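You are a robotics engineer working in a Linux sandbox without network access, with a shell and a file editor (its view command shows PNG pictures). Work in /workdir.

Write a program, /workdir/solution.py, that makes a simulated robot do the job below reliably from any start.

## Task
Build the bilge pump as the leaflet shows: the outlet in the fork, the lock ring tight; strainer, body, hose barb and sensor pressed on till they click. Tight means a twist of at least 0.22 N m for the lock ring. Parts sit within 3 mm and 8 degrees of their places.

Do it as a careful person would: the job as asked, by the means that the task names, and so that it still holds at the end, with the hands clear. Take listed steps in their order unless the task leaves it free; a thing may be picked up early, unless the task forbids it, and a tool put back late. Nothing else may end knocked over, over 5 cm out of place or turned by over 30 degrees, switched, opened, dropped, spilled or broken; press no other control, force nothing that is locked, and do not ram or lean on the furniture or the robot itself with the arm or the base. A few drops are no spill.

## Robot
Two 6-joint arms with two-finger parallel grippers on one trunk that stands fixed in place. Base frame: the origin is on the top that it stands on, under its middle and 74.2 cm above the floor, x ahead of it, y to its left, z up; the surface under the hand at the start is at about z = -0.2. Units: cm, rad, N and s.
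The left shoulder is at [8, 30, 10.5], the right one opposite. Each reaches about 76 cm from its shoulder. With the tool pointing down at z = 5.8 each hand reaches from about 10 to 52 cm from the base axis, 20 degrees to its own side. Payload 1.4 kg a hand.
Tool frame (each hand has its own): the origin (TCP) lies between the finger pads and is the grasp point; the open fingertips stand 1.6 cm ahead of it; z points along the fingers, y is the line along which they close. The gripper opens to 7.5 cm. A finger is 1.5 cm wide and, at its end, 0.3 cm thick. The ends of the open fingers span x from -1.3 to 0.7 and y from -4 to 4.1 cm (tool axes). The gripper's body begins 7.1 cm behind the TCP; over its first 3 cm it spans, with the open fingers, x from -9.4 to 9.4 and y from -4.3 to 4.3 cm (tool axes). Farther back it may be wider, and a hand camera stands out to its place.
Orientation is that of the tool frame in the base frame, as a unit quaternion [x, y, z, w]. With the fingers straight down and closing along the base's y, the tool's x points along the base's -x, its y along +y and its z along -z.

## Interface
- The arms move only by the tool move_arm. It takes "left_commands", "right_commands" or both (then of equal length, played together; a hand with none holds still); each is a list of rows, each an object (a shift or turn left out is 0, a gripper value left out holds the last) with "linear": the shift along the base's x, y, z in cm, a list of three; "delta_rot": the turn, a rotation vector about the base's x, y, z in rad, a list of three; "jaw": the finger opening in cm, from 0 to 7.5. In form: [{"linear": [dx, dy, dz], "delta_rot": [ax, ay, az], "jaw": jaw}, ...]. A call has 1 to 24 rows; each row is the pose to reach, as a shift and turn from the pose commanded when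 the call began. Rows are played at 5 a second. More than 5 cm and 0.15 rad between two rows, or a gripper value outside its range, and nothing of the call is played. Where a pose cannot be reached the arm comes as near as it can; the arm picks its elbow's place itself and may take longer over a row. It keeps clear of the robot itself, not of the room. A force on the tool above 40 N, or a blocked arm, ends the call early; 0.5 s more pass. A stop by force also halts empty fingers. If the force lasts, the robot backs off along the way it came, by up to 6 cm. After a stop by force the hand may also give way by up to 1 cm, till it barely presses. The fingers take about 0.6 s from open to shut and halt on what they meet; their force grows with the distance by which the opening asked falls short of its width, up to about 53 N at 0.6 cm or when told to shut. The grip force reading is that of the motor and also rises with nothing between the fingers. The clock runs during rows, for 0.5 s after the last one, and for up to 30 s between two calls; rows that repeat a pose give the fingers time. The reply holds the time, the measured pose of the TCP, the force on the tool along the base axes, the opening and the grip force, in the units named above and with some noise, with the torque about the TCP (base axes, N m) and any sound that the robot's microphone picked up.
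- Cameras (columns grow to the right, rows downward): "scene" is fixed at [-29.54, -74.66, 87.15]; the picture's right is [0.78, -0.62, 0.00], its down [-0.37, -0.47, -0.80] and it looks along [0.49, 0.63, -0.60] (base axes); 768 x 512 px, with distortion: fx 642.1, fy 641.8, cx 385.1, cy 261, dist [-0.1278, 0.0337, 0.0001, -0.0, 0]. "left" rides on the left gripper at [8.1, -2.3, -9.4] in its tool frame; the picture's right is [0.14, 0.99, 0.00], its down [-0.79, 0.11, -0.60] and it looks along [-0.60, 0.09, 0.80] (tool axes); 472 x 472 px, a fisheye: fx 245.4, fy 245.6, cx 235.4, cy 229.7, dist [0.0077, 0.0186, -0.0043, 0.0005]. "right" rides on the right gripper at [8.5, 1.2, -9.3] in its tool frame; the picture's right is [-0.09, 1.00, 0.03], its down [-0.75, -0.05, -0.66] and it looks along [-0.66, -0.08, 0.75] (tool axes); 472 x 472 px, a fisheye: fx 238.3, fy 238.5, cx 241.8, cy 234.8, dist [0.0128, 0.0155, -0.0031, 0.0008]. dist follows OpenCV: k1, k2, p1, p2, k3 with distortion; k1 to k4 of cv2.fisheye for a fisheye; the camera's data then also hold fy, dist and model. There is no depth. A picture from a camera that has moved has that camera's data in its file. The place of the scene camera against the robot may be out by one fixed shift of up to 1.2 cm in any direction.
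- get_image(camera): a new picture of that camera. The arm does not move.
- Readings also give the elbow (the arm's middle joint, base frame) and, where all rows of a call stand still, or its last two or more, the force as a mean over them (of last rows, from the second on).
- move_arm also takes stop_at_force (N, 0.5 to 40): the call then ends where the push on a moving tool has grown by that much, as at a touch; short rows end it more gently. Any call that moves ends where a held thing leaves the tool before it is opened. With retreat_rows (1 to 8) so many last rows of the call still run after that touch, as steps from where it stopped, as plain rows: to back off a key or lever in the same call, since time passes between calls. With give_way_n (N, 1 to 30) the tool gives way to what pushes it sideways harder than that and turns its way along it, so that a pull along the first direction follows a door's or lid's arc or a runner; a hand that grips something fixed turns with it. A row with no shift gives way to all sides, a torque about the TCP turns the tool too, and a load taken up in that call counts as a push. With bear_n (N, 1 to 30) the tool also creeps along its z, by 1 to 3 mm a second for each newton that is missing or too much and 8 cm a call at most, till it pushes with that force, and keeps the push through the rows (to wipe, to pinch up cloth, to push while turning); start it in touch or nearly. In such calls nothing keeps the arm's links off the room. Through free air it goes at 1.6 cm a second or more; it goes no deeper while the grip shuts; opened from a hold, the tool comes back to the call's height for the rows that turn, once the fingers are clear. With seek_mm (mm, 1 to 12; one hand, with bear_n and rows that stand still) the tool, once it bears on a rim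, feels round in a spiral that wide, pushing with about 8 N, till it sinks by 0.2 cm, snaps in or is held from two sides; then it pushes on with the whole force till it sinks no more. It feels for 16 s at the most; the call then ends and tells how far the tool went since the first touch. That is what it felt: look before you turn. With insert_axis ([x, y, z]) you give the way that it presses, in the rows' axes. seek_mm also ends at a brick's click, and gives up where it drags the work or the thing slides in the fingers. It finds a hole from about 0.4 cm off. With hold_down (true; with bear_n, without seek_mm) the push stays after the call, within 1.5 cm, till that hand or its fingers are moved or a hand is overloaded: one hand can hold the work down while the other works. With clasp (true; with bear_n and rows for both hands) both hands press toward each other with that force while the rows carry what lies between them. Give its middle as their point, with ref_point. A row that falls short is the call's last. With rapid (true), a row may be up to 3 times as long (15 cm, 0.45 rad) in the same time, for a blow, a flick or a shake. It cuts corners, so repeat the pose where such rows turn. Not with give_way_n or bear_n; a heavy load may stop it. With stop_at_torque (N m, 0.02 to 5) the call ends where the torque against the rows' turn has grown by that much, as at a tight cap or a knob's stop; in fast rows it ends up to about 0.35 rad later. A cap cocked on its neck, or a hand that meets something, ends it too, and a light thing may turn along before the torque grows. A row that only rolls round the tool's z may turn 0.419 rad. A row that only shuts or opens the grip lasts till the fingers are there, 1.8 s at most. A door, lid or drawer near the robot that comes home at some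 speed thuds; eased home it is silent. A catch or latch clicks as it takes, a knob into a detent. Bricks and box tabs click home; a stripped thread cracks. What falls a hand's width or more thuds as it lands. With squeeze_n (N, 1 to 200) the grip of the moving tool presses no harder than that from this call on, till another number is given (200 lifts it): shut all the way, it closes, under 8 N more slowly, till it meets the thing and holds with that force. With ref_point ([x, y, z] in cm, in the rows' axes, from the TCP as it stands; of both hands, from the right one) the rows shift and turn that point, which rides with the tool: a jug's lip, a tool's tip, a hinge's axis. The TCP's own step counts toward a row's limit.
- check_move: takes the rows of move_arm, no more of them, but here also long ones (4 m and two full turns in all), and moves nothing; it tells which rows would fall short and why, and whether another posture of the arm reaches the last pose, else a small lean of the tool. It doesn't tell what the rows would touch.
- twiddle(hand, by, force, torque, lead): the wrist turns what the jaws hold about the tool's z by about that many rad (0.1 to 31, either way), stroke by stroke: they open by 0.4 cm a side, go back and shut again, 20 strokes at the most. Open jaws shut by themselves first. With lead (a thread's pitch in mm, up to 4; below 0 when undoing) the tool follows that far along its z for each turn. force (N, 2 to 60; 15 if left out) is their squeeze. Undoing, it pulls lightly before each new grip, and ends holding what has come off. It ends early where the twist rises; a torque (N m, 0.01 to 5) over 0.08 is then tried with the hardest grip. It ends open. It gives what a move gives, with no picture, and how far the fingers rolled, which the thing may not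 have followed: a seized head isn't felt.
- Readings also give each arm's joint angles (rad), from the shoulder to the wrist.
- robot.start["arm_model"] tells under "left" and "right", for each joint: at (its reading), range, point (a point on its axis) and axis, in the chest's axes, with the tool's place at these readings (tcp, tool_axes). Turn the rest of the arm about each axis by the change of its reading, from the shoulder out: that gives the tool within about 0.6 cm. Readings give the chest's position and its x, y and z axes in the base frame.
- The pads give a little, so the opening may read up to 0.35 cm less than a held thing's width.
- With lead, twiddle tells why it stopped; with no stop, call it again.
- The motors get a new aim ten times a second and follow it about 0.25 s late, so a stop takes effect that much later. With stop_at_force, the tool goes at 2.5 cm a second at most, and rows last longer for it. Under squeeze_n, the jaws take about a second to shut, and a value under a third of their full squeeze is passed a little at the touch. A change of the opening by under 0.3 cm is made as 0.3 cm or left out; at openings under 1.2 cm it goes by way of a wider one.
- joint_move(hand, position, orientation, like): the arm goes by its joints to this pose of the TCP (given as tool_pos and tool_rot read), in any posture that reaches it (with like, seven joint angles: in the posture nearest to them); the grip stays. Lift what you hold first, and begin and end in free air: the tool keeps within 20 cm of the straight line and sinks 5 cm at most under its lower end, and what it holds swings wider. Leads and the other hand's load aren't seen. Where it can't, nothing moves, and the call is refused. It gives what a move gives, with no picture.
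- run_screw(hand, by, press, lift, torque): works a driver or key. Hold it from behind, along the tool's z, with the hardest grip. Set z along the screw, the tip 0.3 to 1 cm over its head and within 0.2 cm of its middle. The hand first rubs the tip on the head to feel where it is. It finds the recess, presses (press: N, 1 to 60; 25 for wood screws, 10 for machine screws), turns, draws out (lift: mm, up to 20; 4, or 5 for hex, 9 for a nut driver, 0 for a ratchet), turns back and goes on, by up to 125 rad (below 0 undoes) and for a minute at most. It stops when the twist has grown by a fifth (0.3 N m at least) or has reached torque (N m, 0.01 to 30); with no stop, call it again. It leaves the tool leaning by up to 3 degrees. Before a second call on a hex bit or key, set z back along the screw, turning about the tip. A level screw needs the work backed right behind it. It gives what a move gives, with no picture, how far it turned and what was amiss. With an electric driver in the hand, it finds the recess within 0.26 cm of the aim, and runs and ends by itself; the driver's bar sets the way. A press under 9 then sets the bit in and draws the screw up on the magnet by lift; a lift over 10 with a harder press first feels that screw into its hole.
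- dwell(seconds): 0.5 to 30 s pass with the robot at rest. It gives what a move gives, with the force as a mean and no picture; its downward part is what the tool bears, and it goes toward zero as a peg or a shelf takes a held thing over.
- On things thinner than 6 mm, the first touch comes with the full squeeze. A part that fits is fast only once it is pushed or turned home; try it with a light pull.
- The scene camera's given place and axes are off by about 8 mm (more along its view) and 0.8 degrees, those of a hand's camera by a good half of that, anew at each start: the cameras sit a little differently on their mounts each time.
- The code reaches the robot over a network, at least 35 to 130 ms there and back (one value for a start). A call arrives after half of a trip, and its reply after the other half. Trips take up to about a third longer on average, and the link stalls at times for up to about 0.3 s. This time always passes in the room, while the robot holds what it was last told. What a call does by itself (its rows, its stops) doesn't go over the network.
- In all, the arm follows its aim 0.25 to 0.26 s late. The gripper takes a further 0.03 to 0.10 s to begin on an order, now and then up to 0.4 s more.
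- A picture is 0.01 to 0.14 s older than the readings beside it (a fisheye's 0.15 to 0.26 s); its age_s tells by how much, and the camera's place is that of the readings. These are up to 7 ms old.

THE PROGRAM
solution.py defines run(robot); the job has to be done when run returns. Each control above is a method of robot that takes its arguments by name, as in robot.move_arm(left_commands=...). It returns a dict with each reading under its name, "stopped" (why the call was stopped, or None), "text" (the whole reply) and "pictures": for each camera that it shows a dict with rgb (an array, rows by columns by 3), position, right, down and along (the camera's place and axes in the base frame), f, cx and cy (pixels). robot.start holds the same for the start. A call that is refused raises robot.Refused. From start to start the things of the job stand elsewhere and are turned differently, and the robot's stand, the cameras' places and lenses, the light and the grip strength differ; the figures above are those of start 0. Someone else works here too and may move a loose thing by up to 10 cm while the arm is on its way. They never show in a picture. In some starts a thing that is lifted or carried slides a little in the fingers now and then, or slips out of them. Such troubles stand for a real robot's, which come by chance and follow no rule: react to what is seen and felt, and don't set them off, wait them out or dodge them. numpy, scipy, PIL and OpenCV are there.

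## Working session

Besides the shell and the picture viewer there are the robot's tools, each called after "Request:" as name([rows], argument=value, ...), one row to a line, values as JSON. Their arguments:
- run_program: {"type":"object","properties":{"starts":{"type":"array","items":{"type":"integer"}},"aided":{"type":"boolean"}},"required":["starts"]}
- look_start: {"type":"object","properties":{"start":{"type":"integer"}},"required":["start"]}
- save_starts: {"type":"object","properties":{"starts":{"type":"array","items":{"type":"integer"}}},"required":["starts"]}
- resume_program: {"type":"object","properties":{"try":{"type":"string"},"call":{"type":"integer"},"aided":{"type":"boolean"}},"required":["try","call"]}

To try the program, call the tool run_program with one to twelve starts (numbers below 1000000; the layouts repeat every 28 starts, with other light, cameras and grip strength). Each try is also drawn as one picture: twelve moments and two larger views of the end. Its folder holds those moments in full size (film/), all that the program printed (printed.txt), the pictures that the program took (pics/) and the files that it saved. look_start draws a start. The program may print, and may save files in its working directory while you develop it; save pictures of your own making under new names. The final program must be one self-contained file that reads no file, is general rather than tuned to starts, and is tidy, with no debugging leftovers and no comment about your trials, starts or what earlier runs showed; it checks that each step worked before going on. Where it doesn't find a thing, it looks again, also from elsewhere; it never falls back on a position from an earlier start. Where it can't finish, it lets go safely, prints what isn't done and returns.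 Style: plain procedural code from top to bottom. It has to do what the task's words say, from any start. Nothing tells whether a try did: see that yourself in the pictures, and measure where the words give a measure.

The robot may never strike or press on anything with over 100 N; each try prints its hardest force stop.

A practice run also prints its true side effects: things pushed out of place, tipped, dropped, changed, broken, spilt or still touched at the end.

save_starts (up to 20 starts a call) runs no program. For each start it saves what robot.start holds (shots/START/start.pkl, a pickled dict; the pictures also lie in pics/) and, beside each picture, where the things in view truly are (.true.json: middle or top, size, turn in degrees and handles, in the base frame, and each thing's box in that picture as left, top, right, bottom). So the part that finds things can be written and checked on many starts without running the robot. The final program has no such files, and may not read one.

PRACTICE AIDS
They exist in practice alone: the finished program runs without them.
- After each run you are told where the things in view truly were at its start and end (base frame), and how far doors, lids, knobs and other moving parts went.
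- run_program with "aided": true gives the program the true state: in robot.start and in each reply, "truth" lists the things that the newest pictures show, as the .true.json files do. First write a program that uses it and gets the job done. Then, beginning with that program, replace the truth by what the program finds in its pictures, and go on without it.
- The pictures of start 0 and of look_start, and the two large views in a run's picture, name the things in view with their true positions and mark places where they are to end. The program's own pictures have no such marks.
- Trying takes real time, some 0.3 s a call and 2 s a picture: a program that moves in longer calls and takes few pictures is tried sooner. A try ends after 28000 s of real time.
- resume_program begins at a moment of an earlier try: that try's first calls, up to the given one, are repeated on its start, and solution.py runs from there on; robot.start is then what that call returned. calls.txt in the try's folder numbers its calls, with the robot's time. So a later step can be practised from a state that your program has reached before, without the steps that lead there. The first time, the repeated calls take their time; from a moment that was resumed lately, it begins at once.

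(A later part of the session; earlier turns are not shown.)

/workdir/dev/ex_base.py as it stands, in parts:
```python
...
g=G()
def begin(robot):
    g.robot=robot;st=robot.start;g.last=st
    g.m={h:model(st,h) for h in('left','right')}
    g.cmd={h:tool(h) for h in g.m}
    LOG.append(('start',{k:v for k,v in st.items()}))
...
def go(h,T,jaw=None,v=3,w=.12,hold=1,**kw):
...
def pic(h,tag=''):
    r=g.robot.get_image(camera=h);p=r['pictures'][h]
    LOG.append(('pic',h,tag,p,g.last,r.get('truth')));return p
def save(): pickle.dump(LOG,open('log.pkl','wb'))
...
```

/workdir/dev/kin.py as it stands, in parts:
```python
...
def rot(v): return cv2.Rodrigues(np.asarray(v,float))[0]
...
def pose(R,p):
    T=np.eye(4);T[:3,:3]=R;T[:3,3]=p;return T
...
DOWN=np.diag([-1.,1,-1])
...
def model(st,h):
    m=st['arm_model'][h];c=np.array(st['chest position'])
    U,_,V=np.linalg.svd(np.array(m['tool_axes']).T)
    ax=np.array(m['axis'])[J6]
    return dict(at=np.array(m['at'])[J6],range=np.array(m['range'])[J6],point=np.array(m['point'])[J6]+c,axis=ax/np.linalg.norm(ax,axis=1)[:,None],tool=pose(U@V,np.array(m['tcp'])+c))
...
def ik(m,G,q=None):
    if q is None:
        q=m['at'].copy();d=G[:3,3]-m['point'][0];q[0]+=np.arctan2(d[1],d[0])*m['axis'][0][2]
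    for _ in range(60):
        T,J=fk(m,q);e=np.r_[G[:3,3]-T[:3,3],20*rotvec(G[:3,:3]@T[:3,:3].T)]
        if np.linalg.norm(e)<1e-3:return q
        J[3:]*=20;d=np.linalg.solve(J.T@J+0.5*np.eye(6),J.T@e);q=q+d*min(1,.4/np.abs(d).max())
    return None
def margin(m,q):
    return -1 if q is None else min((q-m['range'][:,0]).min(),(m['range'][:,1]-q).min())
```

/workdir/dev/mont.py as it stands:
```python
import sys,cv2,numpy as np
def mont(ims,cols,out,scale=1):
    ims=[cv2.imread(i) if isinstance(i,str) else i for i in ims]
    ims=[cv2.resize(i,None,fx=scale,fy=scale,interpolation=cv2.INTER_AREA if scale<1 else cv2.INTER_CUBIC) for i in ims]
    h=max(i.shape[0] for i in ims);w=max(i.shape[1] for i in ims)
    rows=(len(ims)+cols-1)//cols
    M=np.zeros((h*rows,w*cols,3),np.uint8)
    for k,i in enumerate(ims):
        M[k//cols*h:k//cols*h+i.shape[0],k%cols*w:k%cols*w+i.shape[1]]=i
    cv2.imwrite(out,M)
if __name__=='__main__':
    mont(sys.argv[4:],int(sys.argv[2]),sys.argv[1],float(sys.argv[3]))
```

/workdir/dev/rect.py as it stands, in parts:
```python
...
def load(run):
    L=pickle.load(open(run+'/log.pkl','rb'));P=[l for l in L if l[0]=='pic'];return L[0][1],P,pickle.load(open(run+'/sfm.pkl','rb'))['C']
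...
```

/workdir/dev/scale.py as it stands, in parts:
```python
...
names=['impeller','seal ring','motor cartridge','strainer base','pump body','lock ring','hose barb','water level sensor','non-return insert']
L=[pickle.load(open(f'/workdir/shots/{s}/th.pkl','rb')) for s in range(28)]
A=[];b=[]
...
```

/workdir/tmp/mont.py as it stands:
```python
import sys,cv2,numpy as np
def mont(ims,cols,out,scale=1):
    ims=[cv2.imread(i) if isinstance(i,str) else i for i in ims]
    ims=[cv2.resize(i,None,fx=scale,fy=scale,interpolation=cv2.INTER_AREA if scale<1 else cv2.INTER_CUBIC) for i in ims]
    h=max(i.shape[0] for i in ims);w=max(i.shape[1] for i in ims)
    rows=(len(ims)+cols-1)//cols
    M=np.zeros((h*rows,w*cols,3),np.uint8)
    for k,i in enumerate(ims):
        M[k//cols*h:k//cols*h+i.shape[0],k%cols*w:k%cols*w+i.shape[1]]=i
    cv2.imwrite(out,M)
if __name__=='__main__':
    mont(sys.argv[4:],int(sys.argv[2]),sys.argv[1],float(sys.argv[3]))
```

View /workdir/tmp/m1.png

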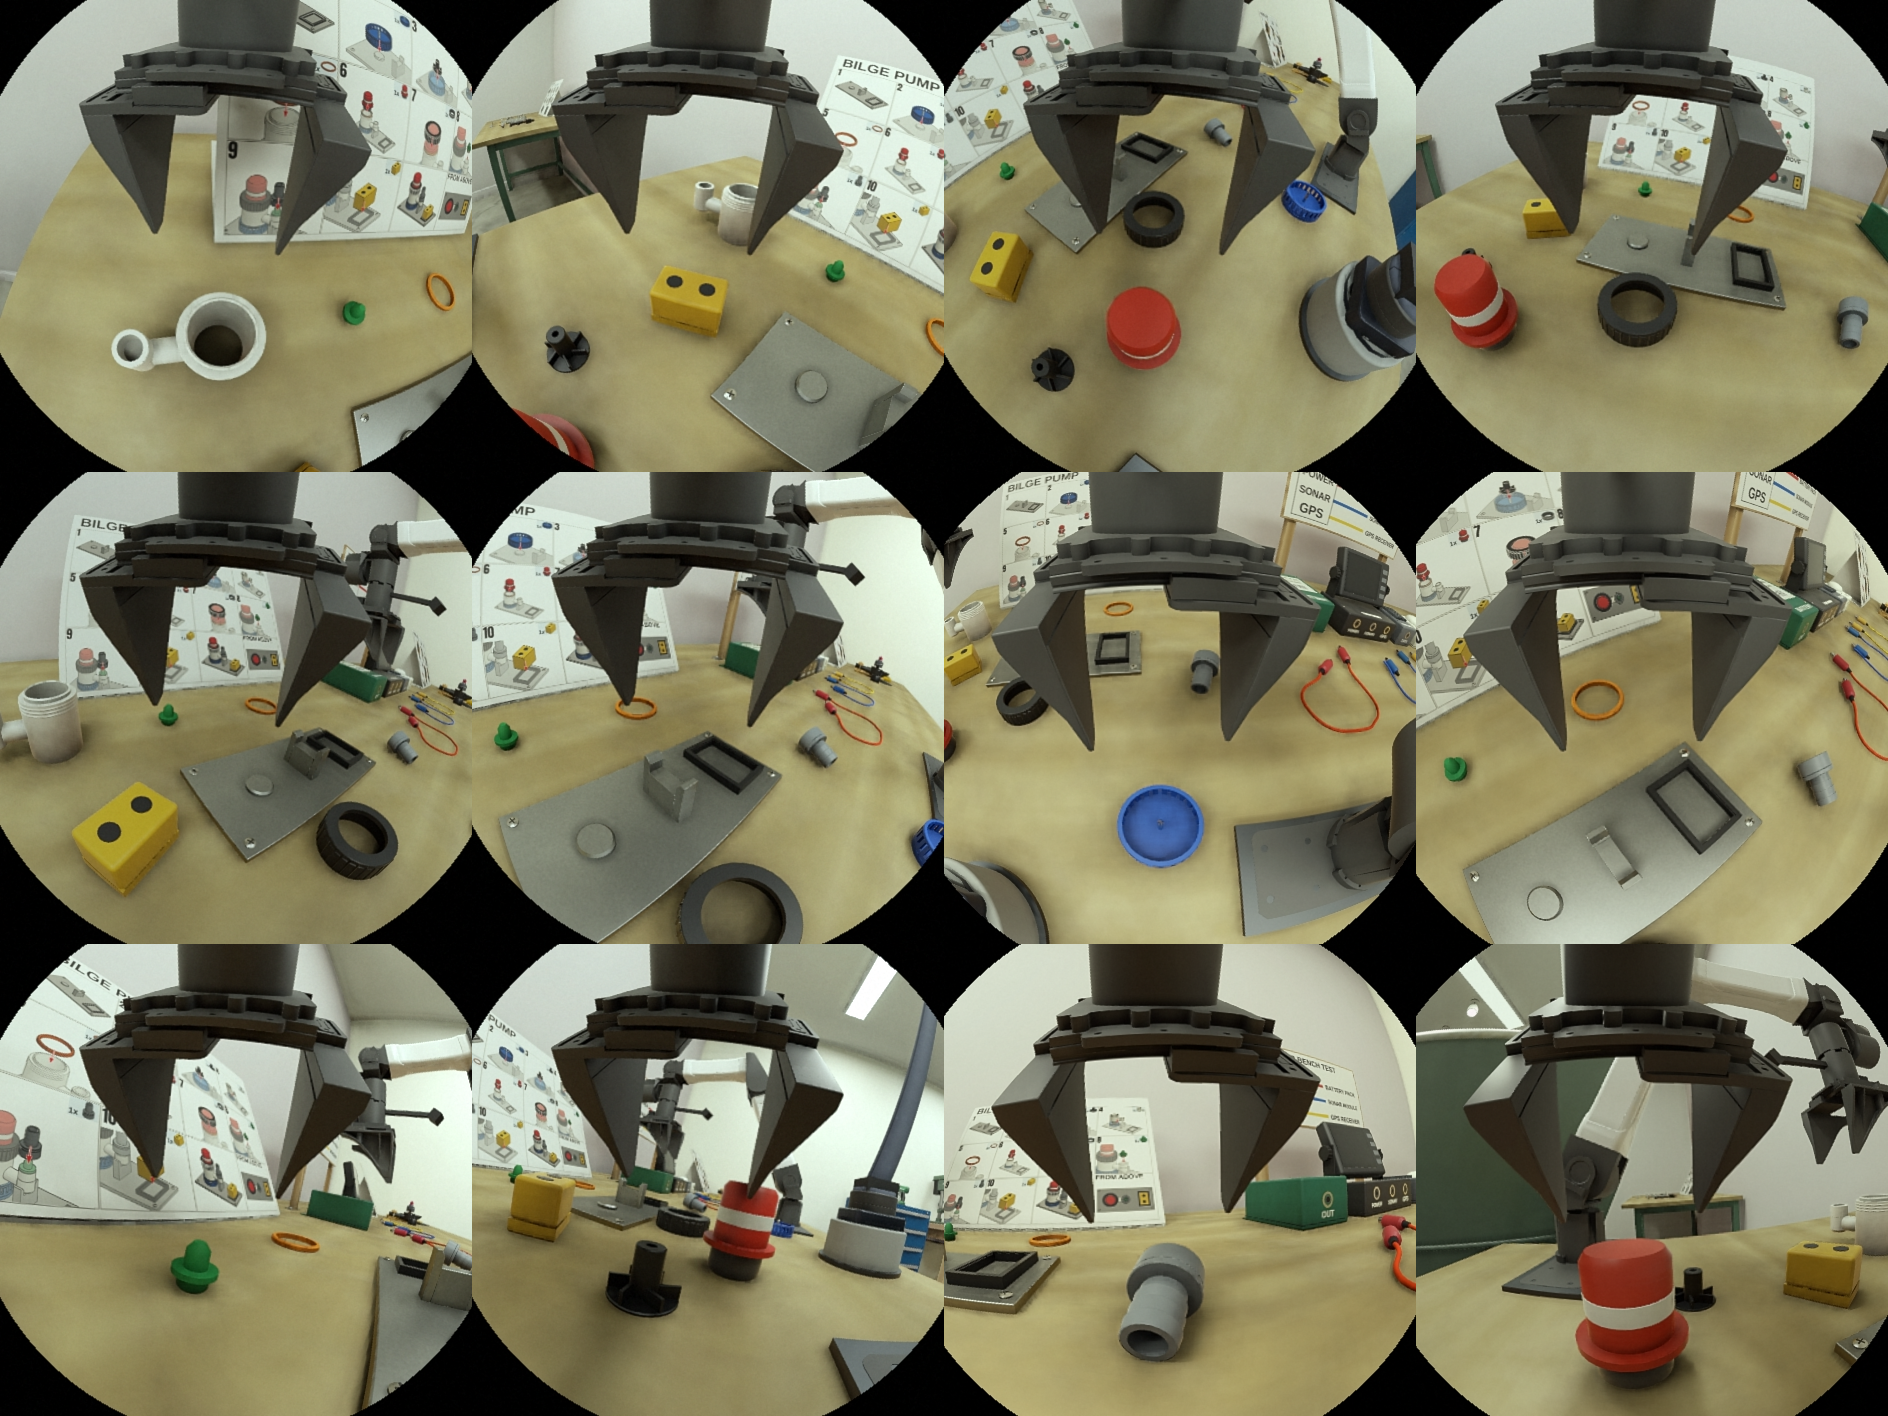

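```bash
cd /workdir && cat > dev/ex6.py <<'E'
VIEWS=[(32,-20,19,20,-20),(32,-48,19,20,0),(24,-55,16,8,40),(21,-60,16,3,-40),(21,-15,16,3,0),(21,40,16,3,20),(30,35,19,20,0),(30,15,17,12,-60)]
def vpose(m,h,r,az,z,tilt,roll):
    s=1 if h=='left' else -1;a=np.radians(az)*s
    p=np.r_[m['point'][0][:2]+r*np.array([np.cos(a),np.sin(a)]),z]
    return pose(rot([0,0,a])@rot([0,-np.radians(tilt),0])@rot([0,0,np.radians(roll)*s])@DOWN,p)
def run(robot):
    begin(robot)
    for h in('left','right'):
        for v in VIEWS:
            go(h,vpose(g.m[h],h,*v),hold=1,v=4,w=.14);pic(h,'survey')
    save()
E
cat dev/kin.py dev/ex_base.py dev/ex6.py > solution.py
cat > tmp/a.py <<'E'
exec(open('solution.py').read())
st=pickle.load(open('shots/0/start.pkl','rb'))
for h in('left','right'):
    m=model(st,h)
    for v in VIEWS:
        T=vpose(m,h,*v);q=ik(m,T);print(T[:3,3].round(1),q.round(2),round(margin(m,q),2))
im=np.full((1000,1500,3),255,np.uint8)
P=lambda x,y:(int(850-10*y),int(900-10*x))
for s in range(28):
    th=pickle.load(open(f'shots/{s}/th.pkl','rb'))
    for t in (th.values() if isinstance(th,dict) else th):
        c=t['centre']
        if t['name']=='leaflet':
            a=np.radians(t['yaw']);R=rot([0,0,a])[:2,:2];pts=[P(*(np.array(c[:2])+R@(np.array(t['size'][:2])*k/2))) for k in((1,1),(1,-1),(-1,-1),(-1,1))]
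            cv2.polylines(im,[np.array(pts)],True,(200,200,200));print(s,np.round(c,1),t['size'],t['yaw'])
        else:cv2.putText(im,t['name'][:2]+str(s),P(*c[:2]),0,.4,(0,0,255) if 'plug' in t['name'] or 'lead' in t['name'] else (0,0,0))
for y in(30,-30):
    for r in(5,14,36,43,50):cv2.circle(im,P(6,y),r*10,(0,160,0))
cv2.circle(im,P(0,0),50,(0,0,0));cv2.imwrite('tmp/m1.png',im)
E
python3 tmp/a.py
```

```text
[36.1 19.  19. ] [ 0.4   0.05  1.52  1.23  1.59 -0.3 ] 0.31
[27.4  6.2 19. ] [ 0.84  0.06  1.5   1.23  1.57 -0.  ] 0.3
[19.8 10.3 16. ] [ 0.85 -0.11  1.78  1.33  1.56  0.59] 0.2
[16.5 11.8 16. ] [ 1.17 -0.14  1.81  1.42  1.58 -0.58] 0.12
[26.3 24.6 16. ] [ 0.26 -0.11  1.78  1.42  1.57 -0.  ] 0.12
[22.1 43.5 16. ] [-0.76 -0.12  1.79  1.42  1.57  0.29] 0.12
[30.6 47.2 19. ] [-0.61 -0.02  1.58  1.23  1.57 -0.  ] 0.31
[35.  37.8 17. ] [-0.13  0.02  1.63  1.29  1.6  -0.92] 0.25
[ 36.1 -19.1  19. ] [ 0.4   0.05  1.52  1.23  1.59 -0.3 ] 0.31
[27.4 -6.2 19. ] [0.84 0.06 1.5  1.23 1.57 0.  ] 0.3
[ 19.8 -10.4  16. ] [ 0.85 -0.11  1.78  1.33  1.56  0.59] 0.2
[ 16.5 -11.8  16. ] [ 1.17 -0.14  1.81  1.42  1.58 -0.58] 0.12
[ 26.3 -24.6  16. ] [ 0.26 -0.11  1.78  1.42  1.57  0.  ] 0.12
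[ 22.1 -43.5  16. ] [-0.76 -0.12  1.79  1.42  1.57  0.29] 0.12
[ 30.6 -47.2  19. ] [-0.61 -0.02  1.58  1.23  1.57  0.  ] 0.31
[ 35.  -37.8  17. ] [-0.13  0.02  1.63  1.29  1.6  -0.92] 0.25
0 [63.6 11.4 13.5] [43.3, 19.8, 27.3] -88.0
1 [63.6  3.2 13.4] [43.9, 20.1, 27.8] -82.0
2 [65.4  5.  13. ] [43.4, 19.9, 27.4] -87.0
3 [66.3 -3.4 12.4] [39.9, 18.3, 25.2] -90.0
4 [ 66.1 -10.   12.1] [38.8, 17.8, 24.5] -97.0
5 [65.7 10.4 13.1] [42.6, 19.5, 26.9] -84.0
6 [62.4 -7.6 13.4] [45.3, 20.8, 28.6] -90.0
7 [65.6  4.8 13.2] [43.5, 19.9, 27.5] -86.0
8 [66.6  3.8 13.8] [44.8, 20.5, 28.3] -94.0
9 [66.5 -2.8 11.9] [40.6, 18.6, 25.7] -87.0
10 [64.3  8.1 13.5] [43.4, 19.9, 27.4] -87.0
11 [63.5 34.1 13. ] [41.7, 19.1, 26.4] -81.0
12 [54.1 11.7 13.1] [43.8, 20.1, 27.7] -78.0
13 [66.3 -2.1 12.5] [40.3, 18.5, 25.4] -78.0
14 [68.  12.9 13.4] [43.5, 20.0, 27.5] -89.0
15 [63.  -2.4 13. ] [43.9, 20.1, 27.7] -94.0
16 [67.7  7.3 12.3] [41.6, 19.1, 26.2] -90.0
17 [63.7 18.8 11.4] [38.8, 17.8, 24.5] -85.0
18 [56.6  7.1 13.5] [45.3, 20.8, 28.6] -87.0
19 [68.9 -0.7 13.4] [42.9, 19.7, 27.1] -92.0
20 [63.4 15.9 12.5] [39.7, 18.2, 25.1] -90.0
21 [55.4  8.9 13.6] [43.2, 19.8, 27.3] -84.0
22 [ 66.3 -10.1  12. ] [40.6, 18.6, 25.6] -88.0
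23 [61.9  4.2 13.2] [43.1, 19.8, 27.2] -86.0
24 [60.5  4.8 13.9] [44.8, 20.5, 28.3] -86.0
25 [62.9 -6.2 13.8] [44.3, 20.3, 28.0] -91.0
26 [67.7  1.9 12.7] [40.8, 18.7, 25.8] -91.0
27 [63.9 11.7 13.5] [42.9, 19.7, 27.1] -87.0
```

View /workdir/tmp/m1.png

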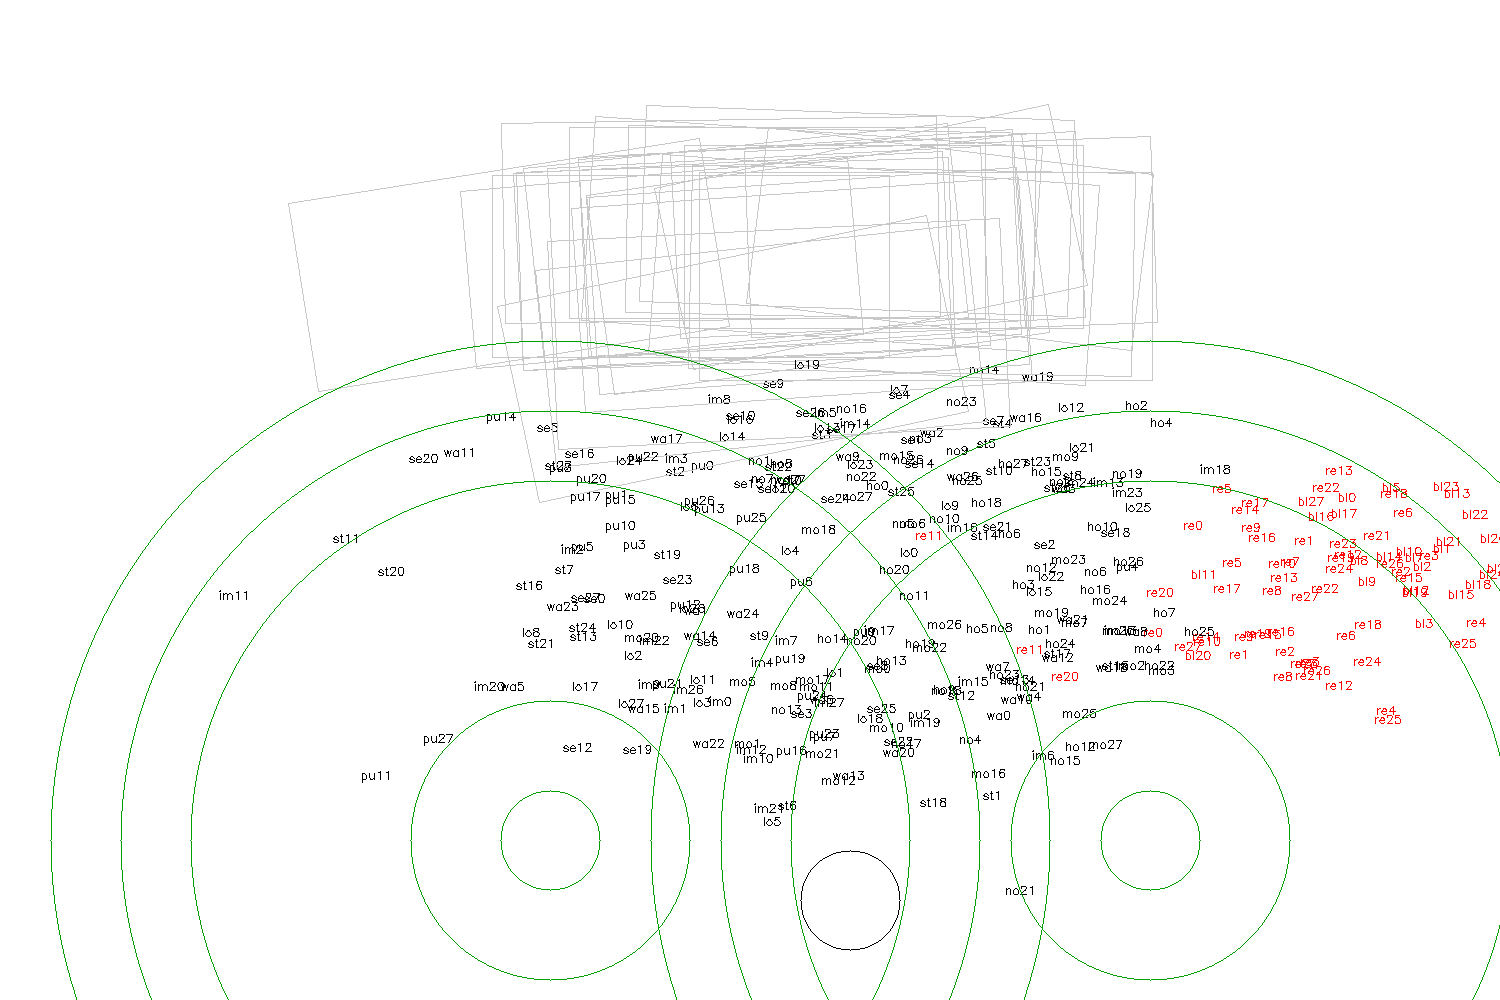

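```bash
cd /workdir && sed -i 's/^VIEWS=.*/VIEWS=[(32,-20,19,20,-20),(32,-48,19,20,0),(24,-55,16,8,40),(19,-65,16,3,-25),(15,-85,15,0,0),(15,-20,15,0,0),(18,45,16,3,10),(28,25,18,17,0),(28,0,17,10,-60)]/' dev/ex6.py && cat dev/kin.py dev/ex_base.py dev/ex6.py > solution.py && python3 tmp/a.py | head -9
```

```text
[36.1 19.  19. ] [ 0.4   0.05  1.52  1.23  1.59 -0.3 ] 0.31
[27.4  6.2 19. ] [ 0.84  0.06  1.5   1.23  1.57 -0.  ] 0.3
[19.8 10.3 16. ] [ 0.85 -0.11  1.78  1.33  1.56  0.59] 0.2
[14.  12.8 16. ] [ 1.22 -0.2   1.85  1.43  1.58 -0.35] 0.11
[ 7.3 15.  15. ] [ 1.48 -0.29  1.97  1.46  1.57 -0.  ] 0.08
[20.1 24.9 15. ] [ 0.35 -0.29  1.97  1.46  1.57 -0.  ] 0.08
[18.7 42.7 16. ] [-0.82 -0.22  1.87  1.44  1.57  0.14] 0.1
[31.4 41.8 18. ] [-0.44 -0.06  1.65  1.25  1.57 -0.  ] 0.29
[34. 30. 17.] [ 0.14 -0.02  1.67  1.32  1.59 -0.91] 0.21
```

Request:
run_program(starts=[0,1,2,3,4,5,6,7,8,9,10,11], aided=true)

```text
start 0: the program ran to its end; ended at 39 s after 36 calls; force stops 0; side effects: none; picture: runs/010_start0/film.png
truly, at the start (base frame, cm): impeller middle [19.5, 14.2, 1.0], turned 77.0 degrees; seal ring middle [29.8, 26.7, 0.1], turned 150.0 degrees; motor cartridge middle [22.8, -1.3, 2.9], turned -131.0 degrees; strainer base middle [41.6, 6.8, 1.0], turned -159.0 degrees; pump body middle [43.1, 16.0, 2.7], turned -157.0 degrees; lock ring middle [34.4, -4.9, 0.8], turned -129.0 degrees; hose barb middle [41.1, -1.5, 1.2], turned -86.0 degrees; water level sensor middle [18.1, -13.6, 1.5], turned 69.0 degrees; red plug middle [36.3, -27.3, 0.6], turned -114.0 degrees; red plug middle [37.1, -33.2, 0.6], turned -84.0 degrees; red lead middle [26.4, -29.2, 0.1]; blue plug middle [39.9, -48.7, 0.6], turned -111.0 degrees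; leaflet middle [63.6, 11.4, 13.5], turned -88.0 degrees
truly, at the end (base frame, cm): impeller middle [19.5, 14.2, 1.0], turned 77.0 degrees; seal ring middle [29.8, 26.7, 0.1], turned 150.0 degrees; motor cartridge middle [22.8, -1.3, 2.9], turned -131.0 degrees; non-return insert middle [14.6, 43.4, 0.9], turned -31.0 degrees; strainer base middle [41.6, 6.8, 1.0], turned -159.0 degrees; pump body middle [43.1, 16.0, 2.7], turned -157.0 degrees; lock ring middle [34.4, -4.9, 0.8], turned -129.0 degrees; hose barb middle [41.1, -1.5, 1.2], turned -86.0 degrees; water level sensor middle [18.1, -13.6, 1.5], turned 69.0 degrees; red plug middle [36.3, -27.3, 0.6], turned -114.0 degrees; red plug middle [37.1, -33.2, 0.6], turned -84.0 degrees; red lead middle [26.4, -29.2, 0.1]; blue plug middle [39.9, -48.7, 0.6], turned -111.0 degrees; leaflet middle [63.6, 11.4, 13.5], turned -88.0 degrees

start 1: the program ran to its end; ended at 40 s after 36 calls; force stops 0; side effects: none; picture: runs/010_start1/film.png
truly, at the start (base frame, cm): impeller middle [18.8, 18.7, 0.8], turned -162.0 degrees; seal ring middle [45.7, -5.0, -0.2], turned 97.0 degrees; motor cartridge middle [15.3, 11.7, 2.7], turned 146.0 degrees; non-return insert middle [43.6, 10.3, 0.7], turned -164.0 degrees; strainer base middle [10.1, -13.2, 0.8], turned 144.0 degrees; pump body middle [40.2, 24.6, 2.5], turned 105.0 degrees; lock ring middle [22.4, 2.5, 0.5], turned -47.0 degrees; hose barb middle [26.7, -17.7, 1.0], turned 165.0 degrees; water level sensor middle [28.6, 16.7, 1.3], turned -144.0 degrees; red plug middle [31.2, -37.8, 0.3], turned -141.0 degrees; red plug middle [35.6, -44.3, 0.3], turned -101.0 degrees; red lead middle [24.2, -37.8, -0.2]; blue plug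 middle [34.8, -58.2, 0.3], turned -95.0 degrees; leaflet middle [63.6, 3.2, 13.4], turned -82.0 degrees
truly, at the end (base frame, cm): impeller middle [18.8, 18.7, 0.8], turned -162.0 degrees; seal ring middle [45.7, -5.0, -0.2], turned 97.0 degrees; motor cartridge middle [15.3, 11.7, 2.7], turned 146.0 degrees; non-return insert middle [43.6, 10.3, 0.7], turned -164.0 degrees; strainer base middle [10.1, -13.2, 0.8], turned 144.0 degrees; pump body middle [40.2, 24.6, 2.5], turned 105.0 degrees; lock ring middle [22.4, 2.5, 0.5], turned -47.0 degrees; hose barb middle [26.7, -17.7, 1.0], turned 165.0 degrees; water level sensor middle [28.6, 16.7, 1.3], turned -144.0 degrees; red plug middle [31.2, -37.8, 0.3], turned -141.0 degrees; red lead middle [24.2, -37.8, -0.2]; red plug middle [35.6, -44.3, 0.3], turned -101.0 degrees; leaflet middle [63.6, 3.2, 13.4], turned -82.0 degrees

start 2: the program ran to its end; ended at 39 s after 36 calls; force stops 0; side effects: none; picture: runs/010_start2/film.png
truly, at the start (base frame, cm): impeller middle [34.7, 29.0, 0.5], turned -162.0 degrees; seal ring middle [35.2, -18.3, -0.4], turned -49.0 degrees; motor cartridge middle [23.1, -26.7, 2.4], turned 56.0 degrees; non-return insert middle [41.5, -19.8, 0.5], turned -44.0 degrees; strainer base middle [42.5, 18.5, 0.5], turned 168.0 degrees; pump body middle [18.2, -5.7, 2.2], turned 61.0 degrees; lock ring middle [24.1, 22.7, 0.3], turned -25.0 degrees; hose barb middle [49.1, -27.4, 0.7], turned -62.0 degrees; water level sensor middle [46.4, -6.9, 1.0], turned -100.0 degrees; red plug middle [35.9, -38.1, 0.1], turned -125.0 degrees; red lead middle [24.5, -42.4, -0.4]; red plug middle [32.5, -54.0, 0.1], turned -116.0 degrees; blue plug middle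 [33.0, -56.2, 0.1], turned -92.0 degrees; leaflet middle [65.4, 5.0, 13.0], turned -87.0 degrees
truly, at the end (base frame, cm): impeller middle [34.7, 29.0, 0.5], turned -162.0 degrees; seal ring middle [35.2, -18.3, -0.4], turned -49.0 degrees; motor cartridge middle [23.1, -26.7, 2.4], turned 56.0 degrees; non-return insert middle [41.5, -19.8, 0.5], turned -44.0 degrees; strainer base middle [42.5, 18.5, 0.5], turned 168.0 degrees; pump body middle [18.2, -5.7, 2.2], turned 61.0 degrees; lock ring middle [24.1, 22.7, 0.3], turned -25.0 degrees; hose barb middle [49.1, -27.4, 0.7], turned -62.0 degrees; water level sensor middle [46.4, -6.9, 1.0], turned -100.0 degrees; red plug middle [35.9, -38.1, 0.1], turned -125.0 degrees; red lead middle [24.5, -42.4, -0.4]; red plug middle [32.5, -54.0, 0.1], turned -116.0 degrees; blue plug middle [33.0, -56.2, 0.1], turned -92.0 degrees; leaflet middle [65.4, 5.0, 13.0], turned -87.0 degrees

start 3: the program ran to its end; ended at 42 s after 36 calls; force stops 0; side effects: none; picture: runs/010_start3/film.png
truly, at the start (base frame, cm): impeller middle [43.8, 18.6, 1.0], turned 23.0 degrees; seal ring middle [18.3, 6.0, 0.1], turned -169.0 degrees; motor cartridge middle [22.6, -29.7, 2.9], turned 64.0 degrees; non-return insert middle [45.8, -5.8, 0.9], turned -128.0 degrees; strainer base middle [46.2, 3.9, 1.0], turned -89.0 degrees; pump body middle [35.2, 22.8, 2.7], turned -136.0 degrees; lock ring middle [19.4, 15.8, 0.7], turned -2.0 degrees; hose barb middle [31.2, -16.1, 1.2], turned 2.0 degrees; water level sensor middle [40.8, -20.1, 1.5], turned -63.0 degrees; red plug middle [33.2, -36.9, 0.6], turned -95.0 degrees; red lead middle [23.5, -44.9, 0.1]; red plug middle [34.1, -56.8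, 0.6], turned -120.0 degrees; blue plug middle [27.3, -56.4, 0.5], turned -101.0 degrees; leaflet middle [66.3, -3.4, 12.4], turned -90.0 degrees
truly, at the end (base frame, cm): impeller middle [43.8, 18.6, 1.0], turned 23.0 degrees; seal ring middle [18.3, 6.0, 0.1], turned -169.0 degrees; motor cartridge middle [22.6, -29.7, 2.9], turned 64.0 degrees; non-return insert middle [45.8, -5.8, 0.9], turned -128.0 degrees; strainer base middle [46.2, 3.9, 1.0], turned -89.0 degrees; pump body middle [35.2, 22.8, 2.7], turned -136.0 degrees; lock ring middle [19.4, 15.8, 0.7], turned -2.0 degrees; hose barb middle [31.2, -16.1, 1.2], turned 2.0 degrees; water level sensor middle [40.8, -20.1, 1.5], turned -63.0 degrees; red plug middle [33.2, -36.9, 0.6], turned -95.0 degrees; red lead middle [23.5, -44.9, 0.1]; red plug middle [34.1, -56.8, 0.6], turned -120.0 degrees; blue plug middle [27.3, -56.4, 0.5], turned -101.0 degrees; leaflet middle [66.3, -3.4, 12.4], turned -90.0 degrees

start 4: the program ran to its end; ended at 42 s after 36 calls; force stops 0; side effects: none; picture: runs/010_start4/film.png
truly, at the start (base frame, cm): impeller middle [23.4, 10.0, 1.1], turned -59.0 degrees; seal ring middle [50.2, -3.8, 0.1], turned 0.0 degrees; motor cartridge middle [24.8, -28.3, 2.9], turned 22.0 degrees; non-return insert middle [15.7, -10.8, 1.0], turned -151.0 degrees; strainer base middle [47.3, -14.2, 1.1], turned -97.0 degrees; pump body middle [33.0, -26.5, 2.7], turned -178.0 degrees; lock ring middle [34.6, 7.0, 0.8], turned -106.0 degrees; hose barb middle [47.4, -29.9, 1.2], turned 42.0 degrees; water level sensor middle [20.0, -16.6, 1.5], turned 163.0 degrees; red plug middle [30.3, -48.6, 0.6], turned -106.0 degrees; leaflet middle [66.1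, -10.0, 12.1], turned -97.0 degrees; red lead middle [18.6, -52.5, 0.1]; red plug middle [27.4, -61.5, 0.6], turned -102.0 degrees
truly, at the end (base frame, cm): impeller middle [23.4, 10.0, 1.1], turned -59.0 degrees; seal ring middle [50.2, -3.8, 0.1], turned 0.0 degrees; motor cartridge middle [24.8, -28.3, 2.9], turned 22.0 degrees; non-return insert middle [15.7, -10.8, 1.0], turned -151.0 degrees; strainer base middle [47.3, -14.2, 1.1], turned -97.0 degrees; pump body middle [33.0, -26.5, 2.7], turned -178.0 degrees; lock ring middle [34.6, 7.0, 0.8], turned -106.0 degrees; hose barb middle [47.4, -29.9, 1.2], turned 42.0 degrees; water level sensor middle [20.0, -16.6, 1.5], turned 163.0 degrees; red plug middle [30.3, -48.6, 0.6], turned -106.0 degrees; red lead middle [18.6, -52.5, 0.1]; red plug middle [27.4, -61.5, 0.6], turned -102.0 degrees; leaflet middle [66.1, -10.0, 12.1], turned -97.0 degrees; blue plug middle [25.9, -70.5, 0.6], turned -68.0 degrees

start 5: the program ran to its end; ended at 39 s after 36 calls; force stops 0; side effects: none; picture: runs/010_start5/film.png
truly, at the start (base frame, cm): impeller middle [48.4, 3.7, 0.8], turned -24.0 degrees; seal ring middle [46.9, 31.4, -0.1], turned 95.0 degrees; motor cartridge middle [21.5, 12.2, 2.6], turned 16.0 degrees; non-return insert middle [37.3, -4.1, 0.7], turned 18.0 degrees; strainer base middle [45.3, -12.6, 0.8], turned 104.0 degrees; pump body middle [35.0, 28.0, 2.4], turned 31.0 degrees; lock ring middle [7.5, 8.8, 0.5], turned -67.0 degrees; hose barb middle [26.8, -11.5, 1.0], turned 169.0 degrees; water level sensor middle [21.0, 35.0, 1.3], turned 141.0 degrees; red plug middle [41.8, -25.4, 0.4], turned -52.0 degrees; red plug middle [40.8, -36.1, 0.4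], turned -25.0 degrees; red lead middle [33.4, -37.1, -0.1]; blue plug middle [40.9, -53.1, 0.4], turned -127.0 degrees; leaflet middle [65.7, 10.4, 13.1], turned -84.0 degrees
truly, at the end (base frame, cm): impeller middle [48.4, 3.7, 0.8], turned -24.0 degrees; seal ring middle [46.9, 31.4, -0.1], turned 95.0 degrees; motor cartridge middle [21.5, 12.2, 2.6], turned 16.0 degrees; strainer base middle [45.3, -12.6, 0.8], turned 104.0 degrees; pump body middle [35.0, 28.0, 2.4], turned 31.0 degrees; lock ring middle [7.5, 8.8, 0.5], turned -67.0 degrees; hose barb middle [26.8, -11.5, 1.0], turned 169.0 degrees; water level sensor middle [21.0, 35.0, 1.3], turned 141.0 degrees; red lead middle [33.4, -37.1, -0.1]; red plug middle [41.8, -25.4, 0.4], turned -52.0 degrees; red plug middle [40.8, -36.1, 0.4], turned -25.0 degrees; blue plug middle [40.9, -53.1, 0.4], turned -127.0 degrees; leaflet middle [65.7, 10.4, 13.1], turned -84.0 degrees

start 6: the program ran to its end; ended at 42 s after 36 calls; force stops 0; side effects: none; picture: runs/010_start6/film.png
truly, at the start (base frame, cm): impeller middle [14.1, -18.1, 0.4], turned 88.0 degrees; seal ring middle [25.5, 15.4, -0.6], turned 128.0 degrees; motor cartridge middle [37.3, -4.8, 2.3], turned -54.0 degrees; non-return insert middle [32.5, -23.3, 0.3], turned 154.0 degrees; strainer base middle [9.1, 7.3, 0.4], turned 26.0 degrees; pump body middle [31.5, 6.1, 2.1], turned -84.0 degrees; lock ring middle [39.0, 17.1, 0.1], turned -41.0 degrees; hose barb middle [36.3, -14.7, 0.7], turned 143.0 degrees; water level sensor middle [19.7, 4.1, 0.9], turned -98.0 degrees; red plug middle [34.1, -46.7, -0.1], turned -120.0 degrees; red lead middle [26.1, -48.5, -0.6]; red plug middle [38.4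, -54.2, -0.1], turned -98.0 degrees; leaflet middle [62.4, -7.6, 13.4], turned -90.0 degrees; blue plug middle [33.7, -65.3, -0.1], turned -76.0 degrees
truly, at the end (base frame, cm): impeller middle [14.1, -18.1, 0.4], turned 88.0 degrees; seal ring middle [25.5, 15.4, -0.6], turned 128.0 degrees; motor cartridge middle [37.3, -4.8, 2.3], turned -54.0 degrees; non-return insert middle [32.5, -23.3, 0.3], turned 154.0 degrees; strainer base middle [9.1, 7.3, 0.4], turned 26.0 degrees; pump body middle [31.5, 6.1, 2.1], turned -84.0 degrees; lock ring middle [39.0, 17.1, 0.1], turned -41.0 degrees; hose barb middle [36.3, -14.7, 0.7], turned 143.0 degrees; water level sensor middle [19.7, 4.1, 0.9], turned -98.0 degrees; red plug middle [34.1, -46.7, -0.1], turned -120.0 degrees; red lead middle [26.1, -48.5, -0.6]; red plug middle [38.4, -54.2, -0.1], turned -98.0 degrees; leaflet middle [62.4, -7.6, 13.4], turned -90.0 degrees; blue plug middle [33.7, -65.3, -0.1], turned -76.0 degrees

start 7: the program ran to its end; ended at 41 s after 36 calls; force stops 0; side effects: none; picture: runs/010_start7/film.png
truly, at the start (base frame, cm): impeller middle [25.6, 7.6, 0.8], turned -157.0 degrees; seal ring middle [47.6, -13.2, -0.2], turned -148.0 degrees; motor cartridge middle [27.4, -21.0, 2.7], turned 47.0 degrees; non-return insert middle [41.8, 10.0, 0.7], turned 34.0 degrees; strainer base middle [32.7, 29.6, 0.8], turned -152.0 degrees; pump body middle [16.0, 3.8, 2.5], turned -166.0 degrees; lock ring middle [50.7, -3.9, 0.5], turned -65.0 degrees; hose barb middle [28.4, -30.2, 0.9], turned -169.0 degrees; water level sensor middle [23.0, -13.5, 1.3], turned 35.0 degrees; red plug middle [32.1, -37.4, 0.3], turned -79.0 degrees; red plug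 middle [33.5, -42.9, 0.3], turned -52.0 degrees; red lead middle [23.3, -44.4, -0.3]; blue plug middle [33.9, -55.4, 0.2], turned -27.0 degrees; leaflet middle [65.6, 4.8, 13.2], turned -86.0 degrees
truly, at the end (base frame, cm): impeller middle [25.6, 7.6, 0.8], turned -157.0 degrees; seal ring middle [47.6, -13.2, -0.2], turned -148.0 degrees; motor cartridge middle [27.4, -21.0, 2.7], turned 47.0 degrees; non-return insert middle [41.8, 10.0, 0.7], turned 34.0 degrees; strainer base middle [32.7, 29.6, 0.8], turned -152.0 degrees; pump body middle [16.0, 3.8, 2.5], turned -166.0 degrees; lock ring middle [50.7, -3.9, 0.5], turned -65.0 degrees; hose barb middle [28.4, -30.2, 0.9], turned -169.0 degrees; water level sensor middle [23.0, -13.5, 1.3], turned 35.0 degrees; red plug middle [32.1, -37.4, 0.3], turned -79.0 degrees; red plug middle [33.5, -42.9, 0.3], turned -52.0 degrees; red lead middle [23.3, -44.4, -0.3]; blue plug middle [33.9, -55.4, 0.2], turned -27.0 degrees; leaflet middle [65.6, 4.8, 13.2], turned -86.0 degrees

start 8: the program ran to its end; ended at 41 s after 36 calls; force stops 0; side effects: none; picture: runs/010_start8/film.png
truly, at the start (base frame, cm): impeller middle [49.7, 14.3, 0.9], turned -24.0 degrees; seal ring middle [23.1, -1.6, -0.1], turned -97.0 degrees; motor cartridge middle [21.1, 8.1, 2.7], turned -99.0 degrees; non-return insert middle [26.9, -13.9, 0.8], turned -140.0 degrees; strainer base middle [42.1, -21.2, 0.9], turned -126.0 degrees; pump body middle [42.9, 30.2, 2.5], turned 91.0 degrees; lock ring middle [26.4, 32.9, 0.6], turned 93.0 degrees; hose barb middle [43.3, 8.1, 1.0], turned 165.0 degrees; water level sensor middle [26.5, -27.3, 1.3], turned 81.0 degrees; red plug middle [31.9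, -35.5, 0.4], turned -86.0 degrees; red plug middle [30.6, -41.1, 0.4], turned -37.0 degrees; blue plug middle [33.6, -49.9, 0.4], turned -115.0 degrees; red lead middle [22.0, -42.2, -0.1]; leaflet middle [66.6, 3.8, 13.8], turned -94.0 degrees
truly, at the end (base frame, cm): impeller middle [49.7, 14.3, 0.9], turned -24.0 degrees; seal ring middle [23.1, -1.6, -0.1], turned -97.0 degrees; motor cartridge middle [21.1, 8.1, 2.7], turned -99.0 degrees; non-return insert middle [26.9, -13.9, 0.8], turned -140.0 degrees; strainer base middle [42.1, -21.2, 0.9], turned -126.0 degrees; pump body middle [42.9, 30.2, 2.5], turned 91.0 degrees; lock ring middle [26.4, 32.9, 0.6], turned 93.0 degrees; hose barb middle [43.3, 8.1, 1.0], turned 165.0 degrees; water level sensor middle [26.5, -27.3, 1.3], turned 81.0 degrees; red plug middle [31.9, -35.5, 0.4], turned -86.0 degrees; red plug middle [30.6, -41.1, 0.4], turned -37.0 degrees; red lead middle [22.0, -42.2, -0.1]; blue plug middle [33.6, -49.9, 0.4], turned -115.0 degrees; leaflet middle [66.6, 3.8, 13.8], turned -94.0 degrees

start 9: the program ran to its end; ended at 43 s after 36 calls; force stops 0; side effects: none; picture: runs/010_start9/film.png
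truly, at the start (base frame, cm): impeller middle [21.2, 21.3, 0.3], turned 133.0 degrees; seal ring middle [51.3, 8.8, -0.6], turned 40.0 degrees; motor cartridge middle [44.0, -20.1, 2.1], turned 55.0 degrees; non-return insert middle [44.6, -9.5, 0.2], turned -103.0 degrees; strainer base middle [26.1, 10.1, 0.3], turned 4.0 degrees; pump body middle [26.5, -0.2, 1.9], turned 101.0 degrees; lock ring middle [39.1, -9.0, 0.0], turned -10.0 degrees; hose barb middle [20.7, -8.2, 0.4], turned 27.0 degrees; water level sensor middle [44.0, 1.5, 0.8], turned -177.0 degrees; red plug middle [35.7, -33.6, -0.1], turned -84.0 degrees; red plug middle [36.9, -39.0, -0.1], turned -87.0 degrees; red lead middle [26.0, -38.3, -0.6]; blue plug middle [31.5, -50.7, -0.1], turned -120.0 degrees; leaflet middle [66.5, -2.8, 11.9], turned -87.0 degrees
truly, at the end (base frame, cm): impeller middle [21.2, 21.3, 0.3], turned 133.0 degrees; seal ring middle [51.3, 8.8, -0.6], turned 40.0 degrees; motor cartridge middle [44.0, -20.1, 2.1], turned 55.0 degrees; non-return insert middle [44.6, -9.5, 0.2], turned -103.0 degrees; strainer base middle [26.1, 10.1, 0.3], turned 4.0 degrees; pump body middle [26.5, -0.2, 1.9], turned 101.0 degrees; lock ring middle [39.1, -9.0, 0.0], turned -10.0 degrees; hose barb middle [20.7, -8.2, 0.4], turned 27.0 degrees; water level sensor middle [44.0, 1.5, 0.8], turned -177.0 degrees; red plug middle [35.7, -33.6, -0.1], turned -84.0 degrees; red plug middle [36.9, -39.0, -0.1], turned -87.0 degrees; red lead middle [26.0, -38.3, -0.6]; blue plug middle [31.5, -50.7, -0.1], turned -120.0 degrees; leaflet middle [66.5, -2.8, 11.9], turned -87.0 degrees

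start 10: the program ran to its end; ended at 42 s after 36 calls; force stops 0; side effects: none; picture: runs/010_start10/film.png
truly, at the start (base frame, cm): impeller middle [13.8, 10.8, 1.1], turned -84.0 degrees; seal ring middle [48.1, 12.5, 0.1], turned -55.0 degrees; motor cartridge middle [16.9, -1.8, 2.9], turned 166.0 degrees; non-return insert middle [37.8, -7.8, 1.0], turned 103.0 degrees; strainer base middle [42.6, -13.5, 1.1], turned 90.0 degrees; pump body middle [37.1, 24.6, 2.7], turned -14.0 degrees; lock ring middle [27.2, 24.4, 0.8], turned -107.0 degrees; hose barb middle [37.0, -23.6, 1.2], turned 157.0 degrees; water level sensor middle [19.7, -15.0, 1.5], turned -60.0 degrees; red plug middle [38.0, -29.5, 0.6], turned -83.0 degrees; red plug middle [33.3, -41.7, 0.6], turned -126.0 degrees; red lead middle [25.5, -34.2, 0.1]; blue plug middle [34.5, -54.5, 0.6], turned -145.0 degrees; leaflet middle [64.3, 8.1, 13.5], turned -87.0 degrees
truly, at the end (base frame, cm): impeller middle [13.8, 10.8, 1.1], turned -84.0 degrees; seal ring middle [48.1, 12.5, 0.1], turned -55.0 degrees; motor cartridge middle [16.9, -1.8, 2.9], turned 166.0 degrees; non-return insert middle [37.8, -7.8, 1.0], turned 103.0 degrees; strainer base middle [42.6, -13.5, 1.1], turned 90.0 degrees; pump body middle [37.1, 24.6, 2.7], turned -14.0 degrees; lock ring middle [27.2, 24.4, 0.8], turned -107.0 degrees; hose barb middle [37.0, -23.6, 1.2], turned 157.0 degrees; water level sensor middle [19.7, -15.0, 1.5], turned -60.0 degrees; red plug middle [38.0, -29.5, 0.6], turned -83.0 degrees; red lead middle [25.5, -34.2, 0.1]; red plug middle [33.3, -41.7, 0.6], turned -126.0 degrees; blue plug middle [34.5, -54.5, 0.6], turned -145.0 degrees; leaflet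 middle [64.3, 8.1, 13.5], turned -87.0 degrees

start 11: the program ran to its end; ended at 39 s after 36 calls; force stops 0; side effects: none; picture: runs/010_start11/film.png
truly, at the start (base frame, cm): impeller middle [30.1, 63.2, 1.0], turned -178.0 degrees; seal ring middle [40.8, 9.3, 0.1], turned -155.0 degrees; motor cartridge middle [21.0, 5.2, 2.8], turned -138.0 degrees; non-return insert middle [30.1, -4.8, 0.9], turned 74.0 degrees; strainer base middle [35.8, 51.8, 1.0], turned -54.0 degrees; pump body middle [12.1, 49.0, 2.6], turned -55.0 degrees; lock ring middle [21.7, 16.1, 0.7], turned -84.0 degrees; water level sensor middle [44.4, 40.7, 1.5], turned 131.0 degrees; red plug middle [34.1, -24.0, 0.6], turned -90.0 degrees; blue plug middle [32.2, -34.0, 0.6], turned -87.0 degrees; red lead middle [24.7, -16.5, 0.1]; leaflet middle [63.5, 34.1, 13.0], turned -81.0 degrees; red plug middle [36.1, -6.4, 0.6], turned -66.0 degrees
truly, at the end (base frame, cm): impeller middle [30.1, 63.2, 1.0], turned -178.0 degrees; seal ring middle [40.8, 9.3, 0.1], turned -155.0 degrees; motor cartridge middle [21.0, 5.2, 2.8], turned -138.0 degrees; non-return insert middle [30.1, -4.8, 0.9], turned 74.0 degrees; strainer base middle [35.8, 51.8, 1.0], turned -54.0 degrees; pump body middle [12.1, 49.0, 2.6], turned -55.0 degrees; lock ring middle [21.7, 16.1, 0.7], turned -84.0 degrees; hose barb middle [20.1, 27.0, 1.2], turned 110.0 degrees; water level sensor middle [44.4, 40.7, 1.5], turned 131.0 degrees; blue plug middle [32.2, -34.0, 0.6], turned -87.0 degrees; red plug middle [34.1, -24.0, 0.6], turned -90.0 degrees; red lead middle [24.7, -16.5, 0.1]; red plug middle [36.1, -6.4, 0.6], turned -66.0 degrees; leaflet middle [63.5, 34.1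, 13.0], turned -81.0 degrees
```

```bash
cd /workdir; cat runs/010_start*/printed.txt | head; du -sh runs/010_start0; df -h . | tail -1; cat > tmp/a.py <<'E'
import sys;sys.path.insert(0,'dev')
import pickle
from mont import mont
ld=lambda s:[l for l in pickle.load(open(f'runs/010_start{s}/log.pkl','rb')) if l[0]=='pic']
mont([l[3]['rgb'][::-1,::-1,::-1] for l in ld(5)],6,'tmp/m1.png',.65)
mont([ld(s)[[1,10][s%2]][3]['rgb'][::-1,::-1,::-1] for s in range(12)],4,'tmp/m2.png',1)
E
python3 tmp/a.py
```

```text
25M	runs/010_start0
/dev/vda        252G  2.0G   80G   3% /
```

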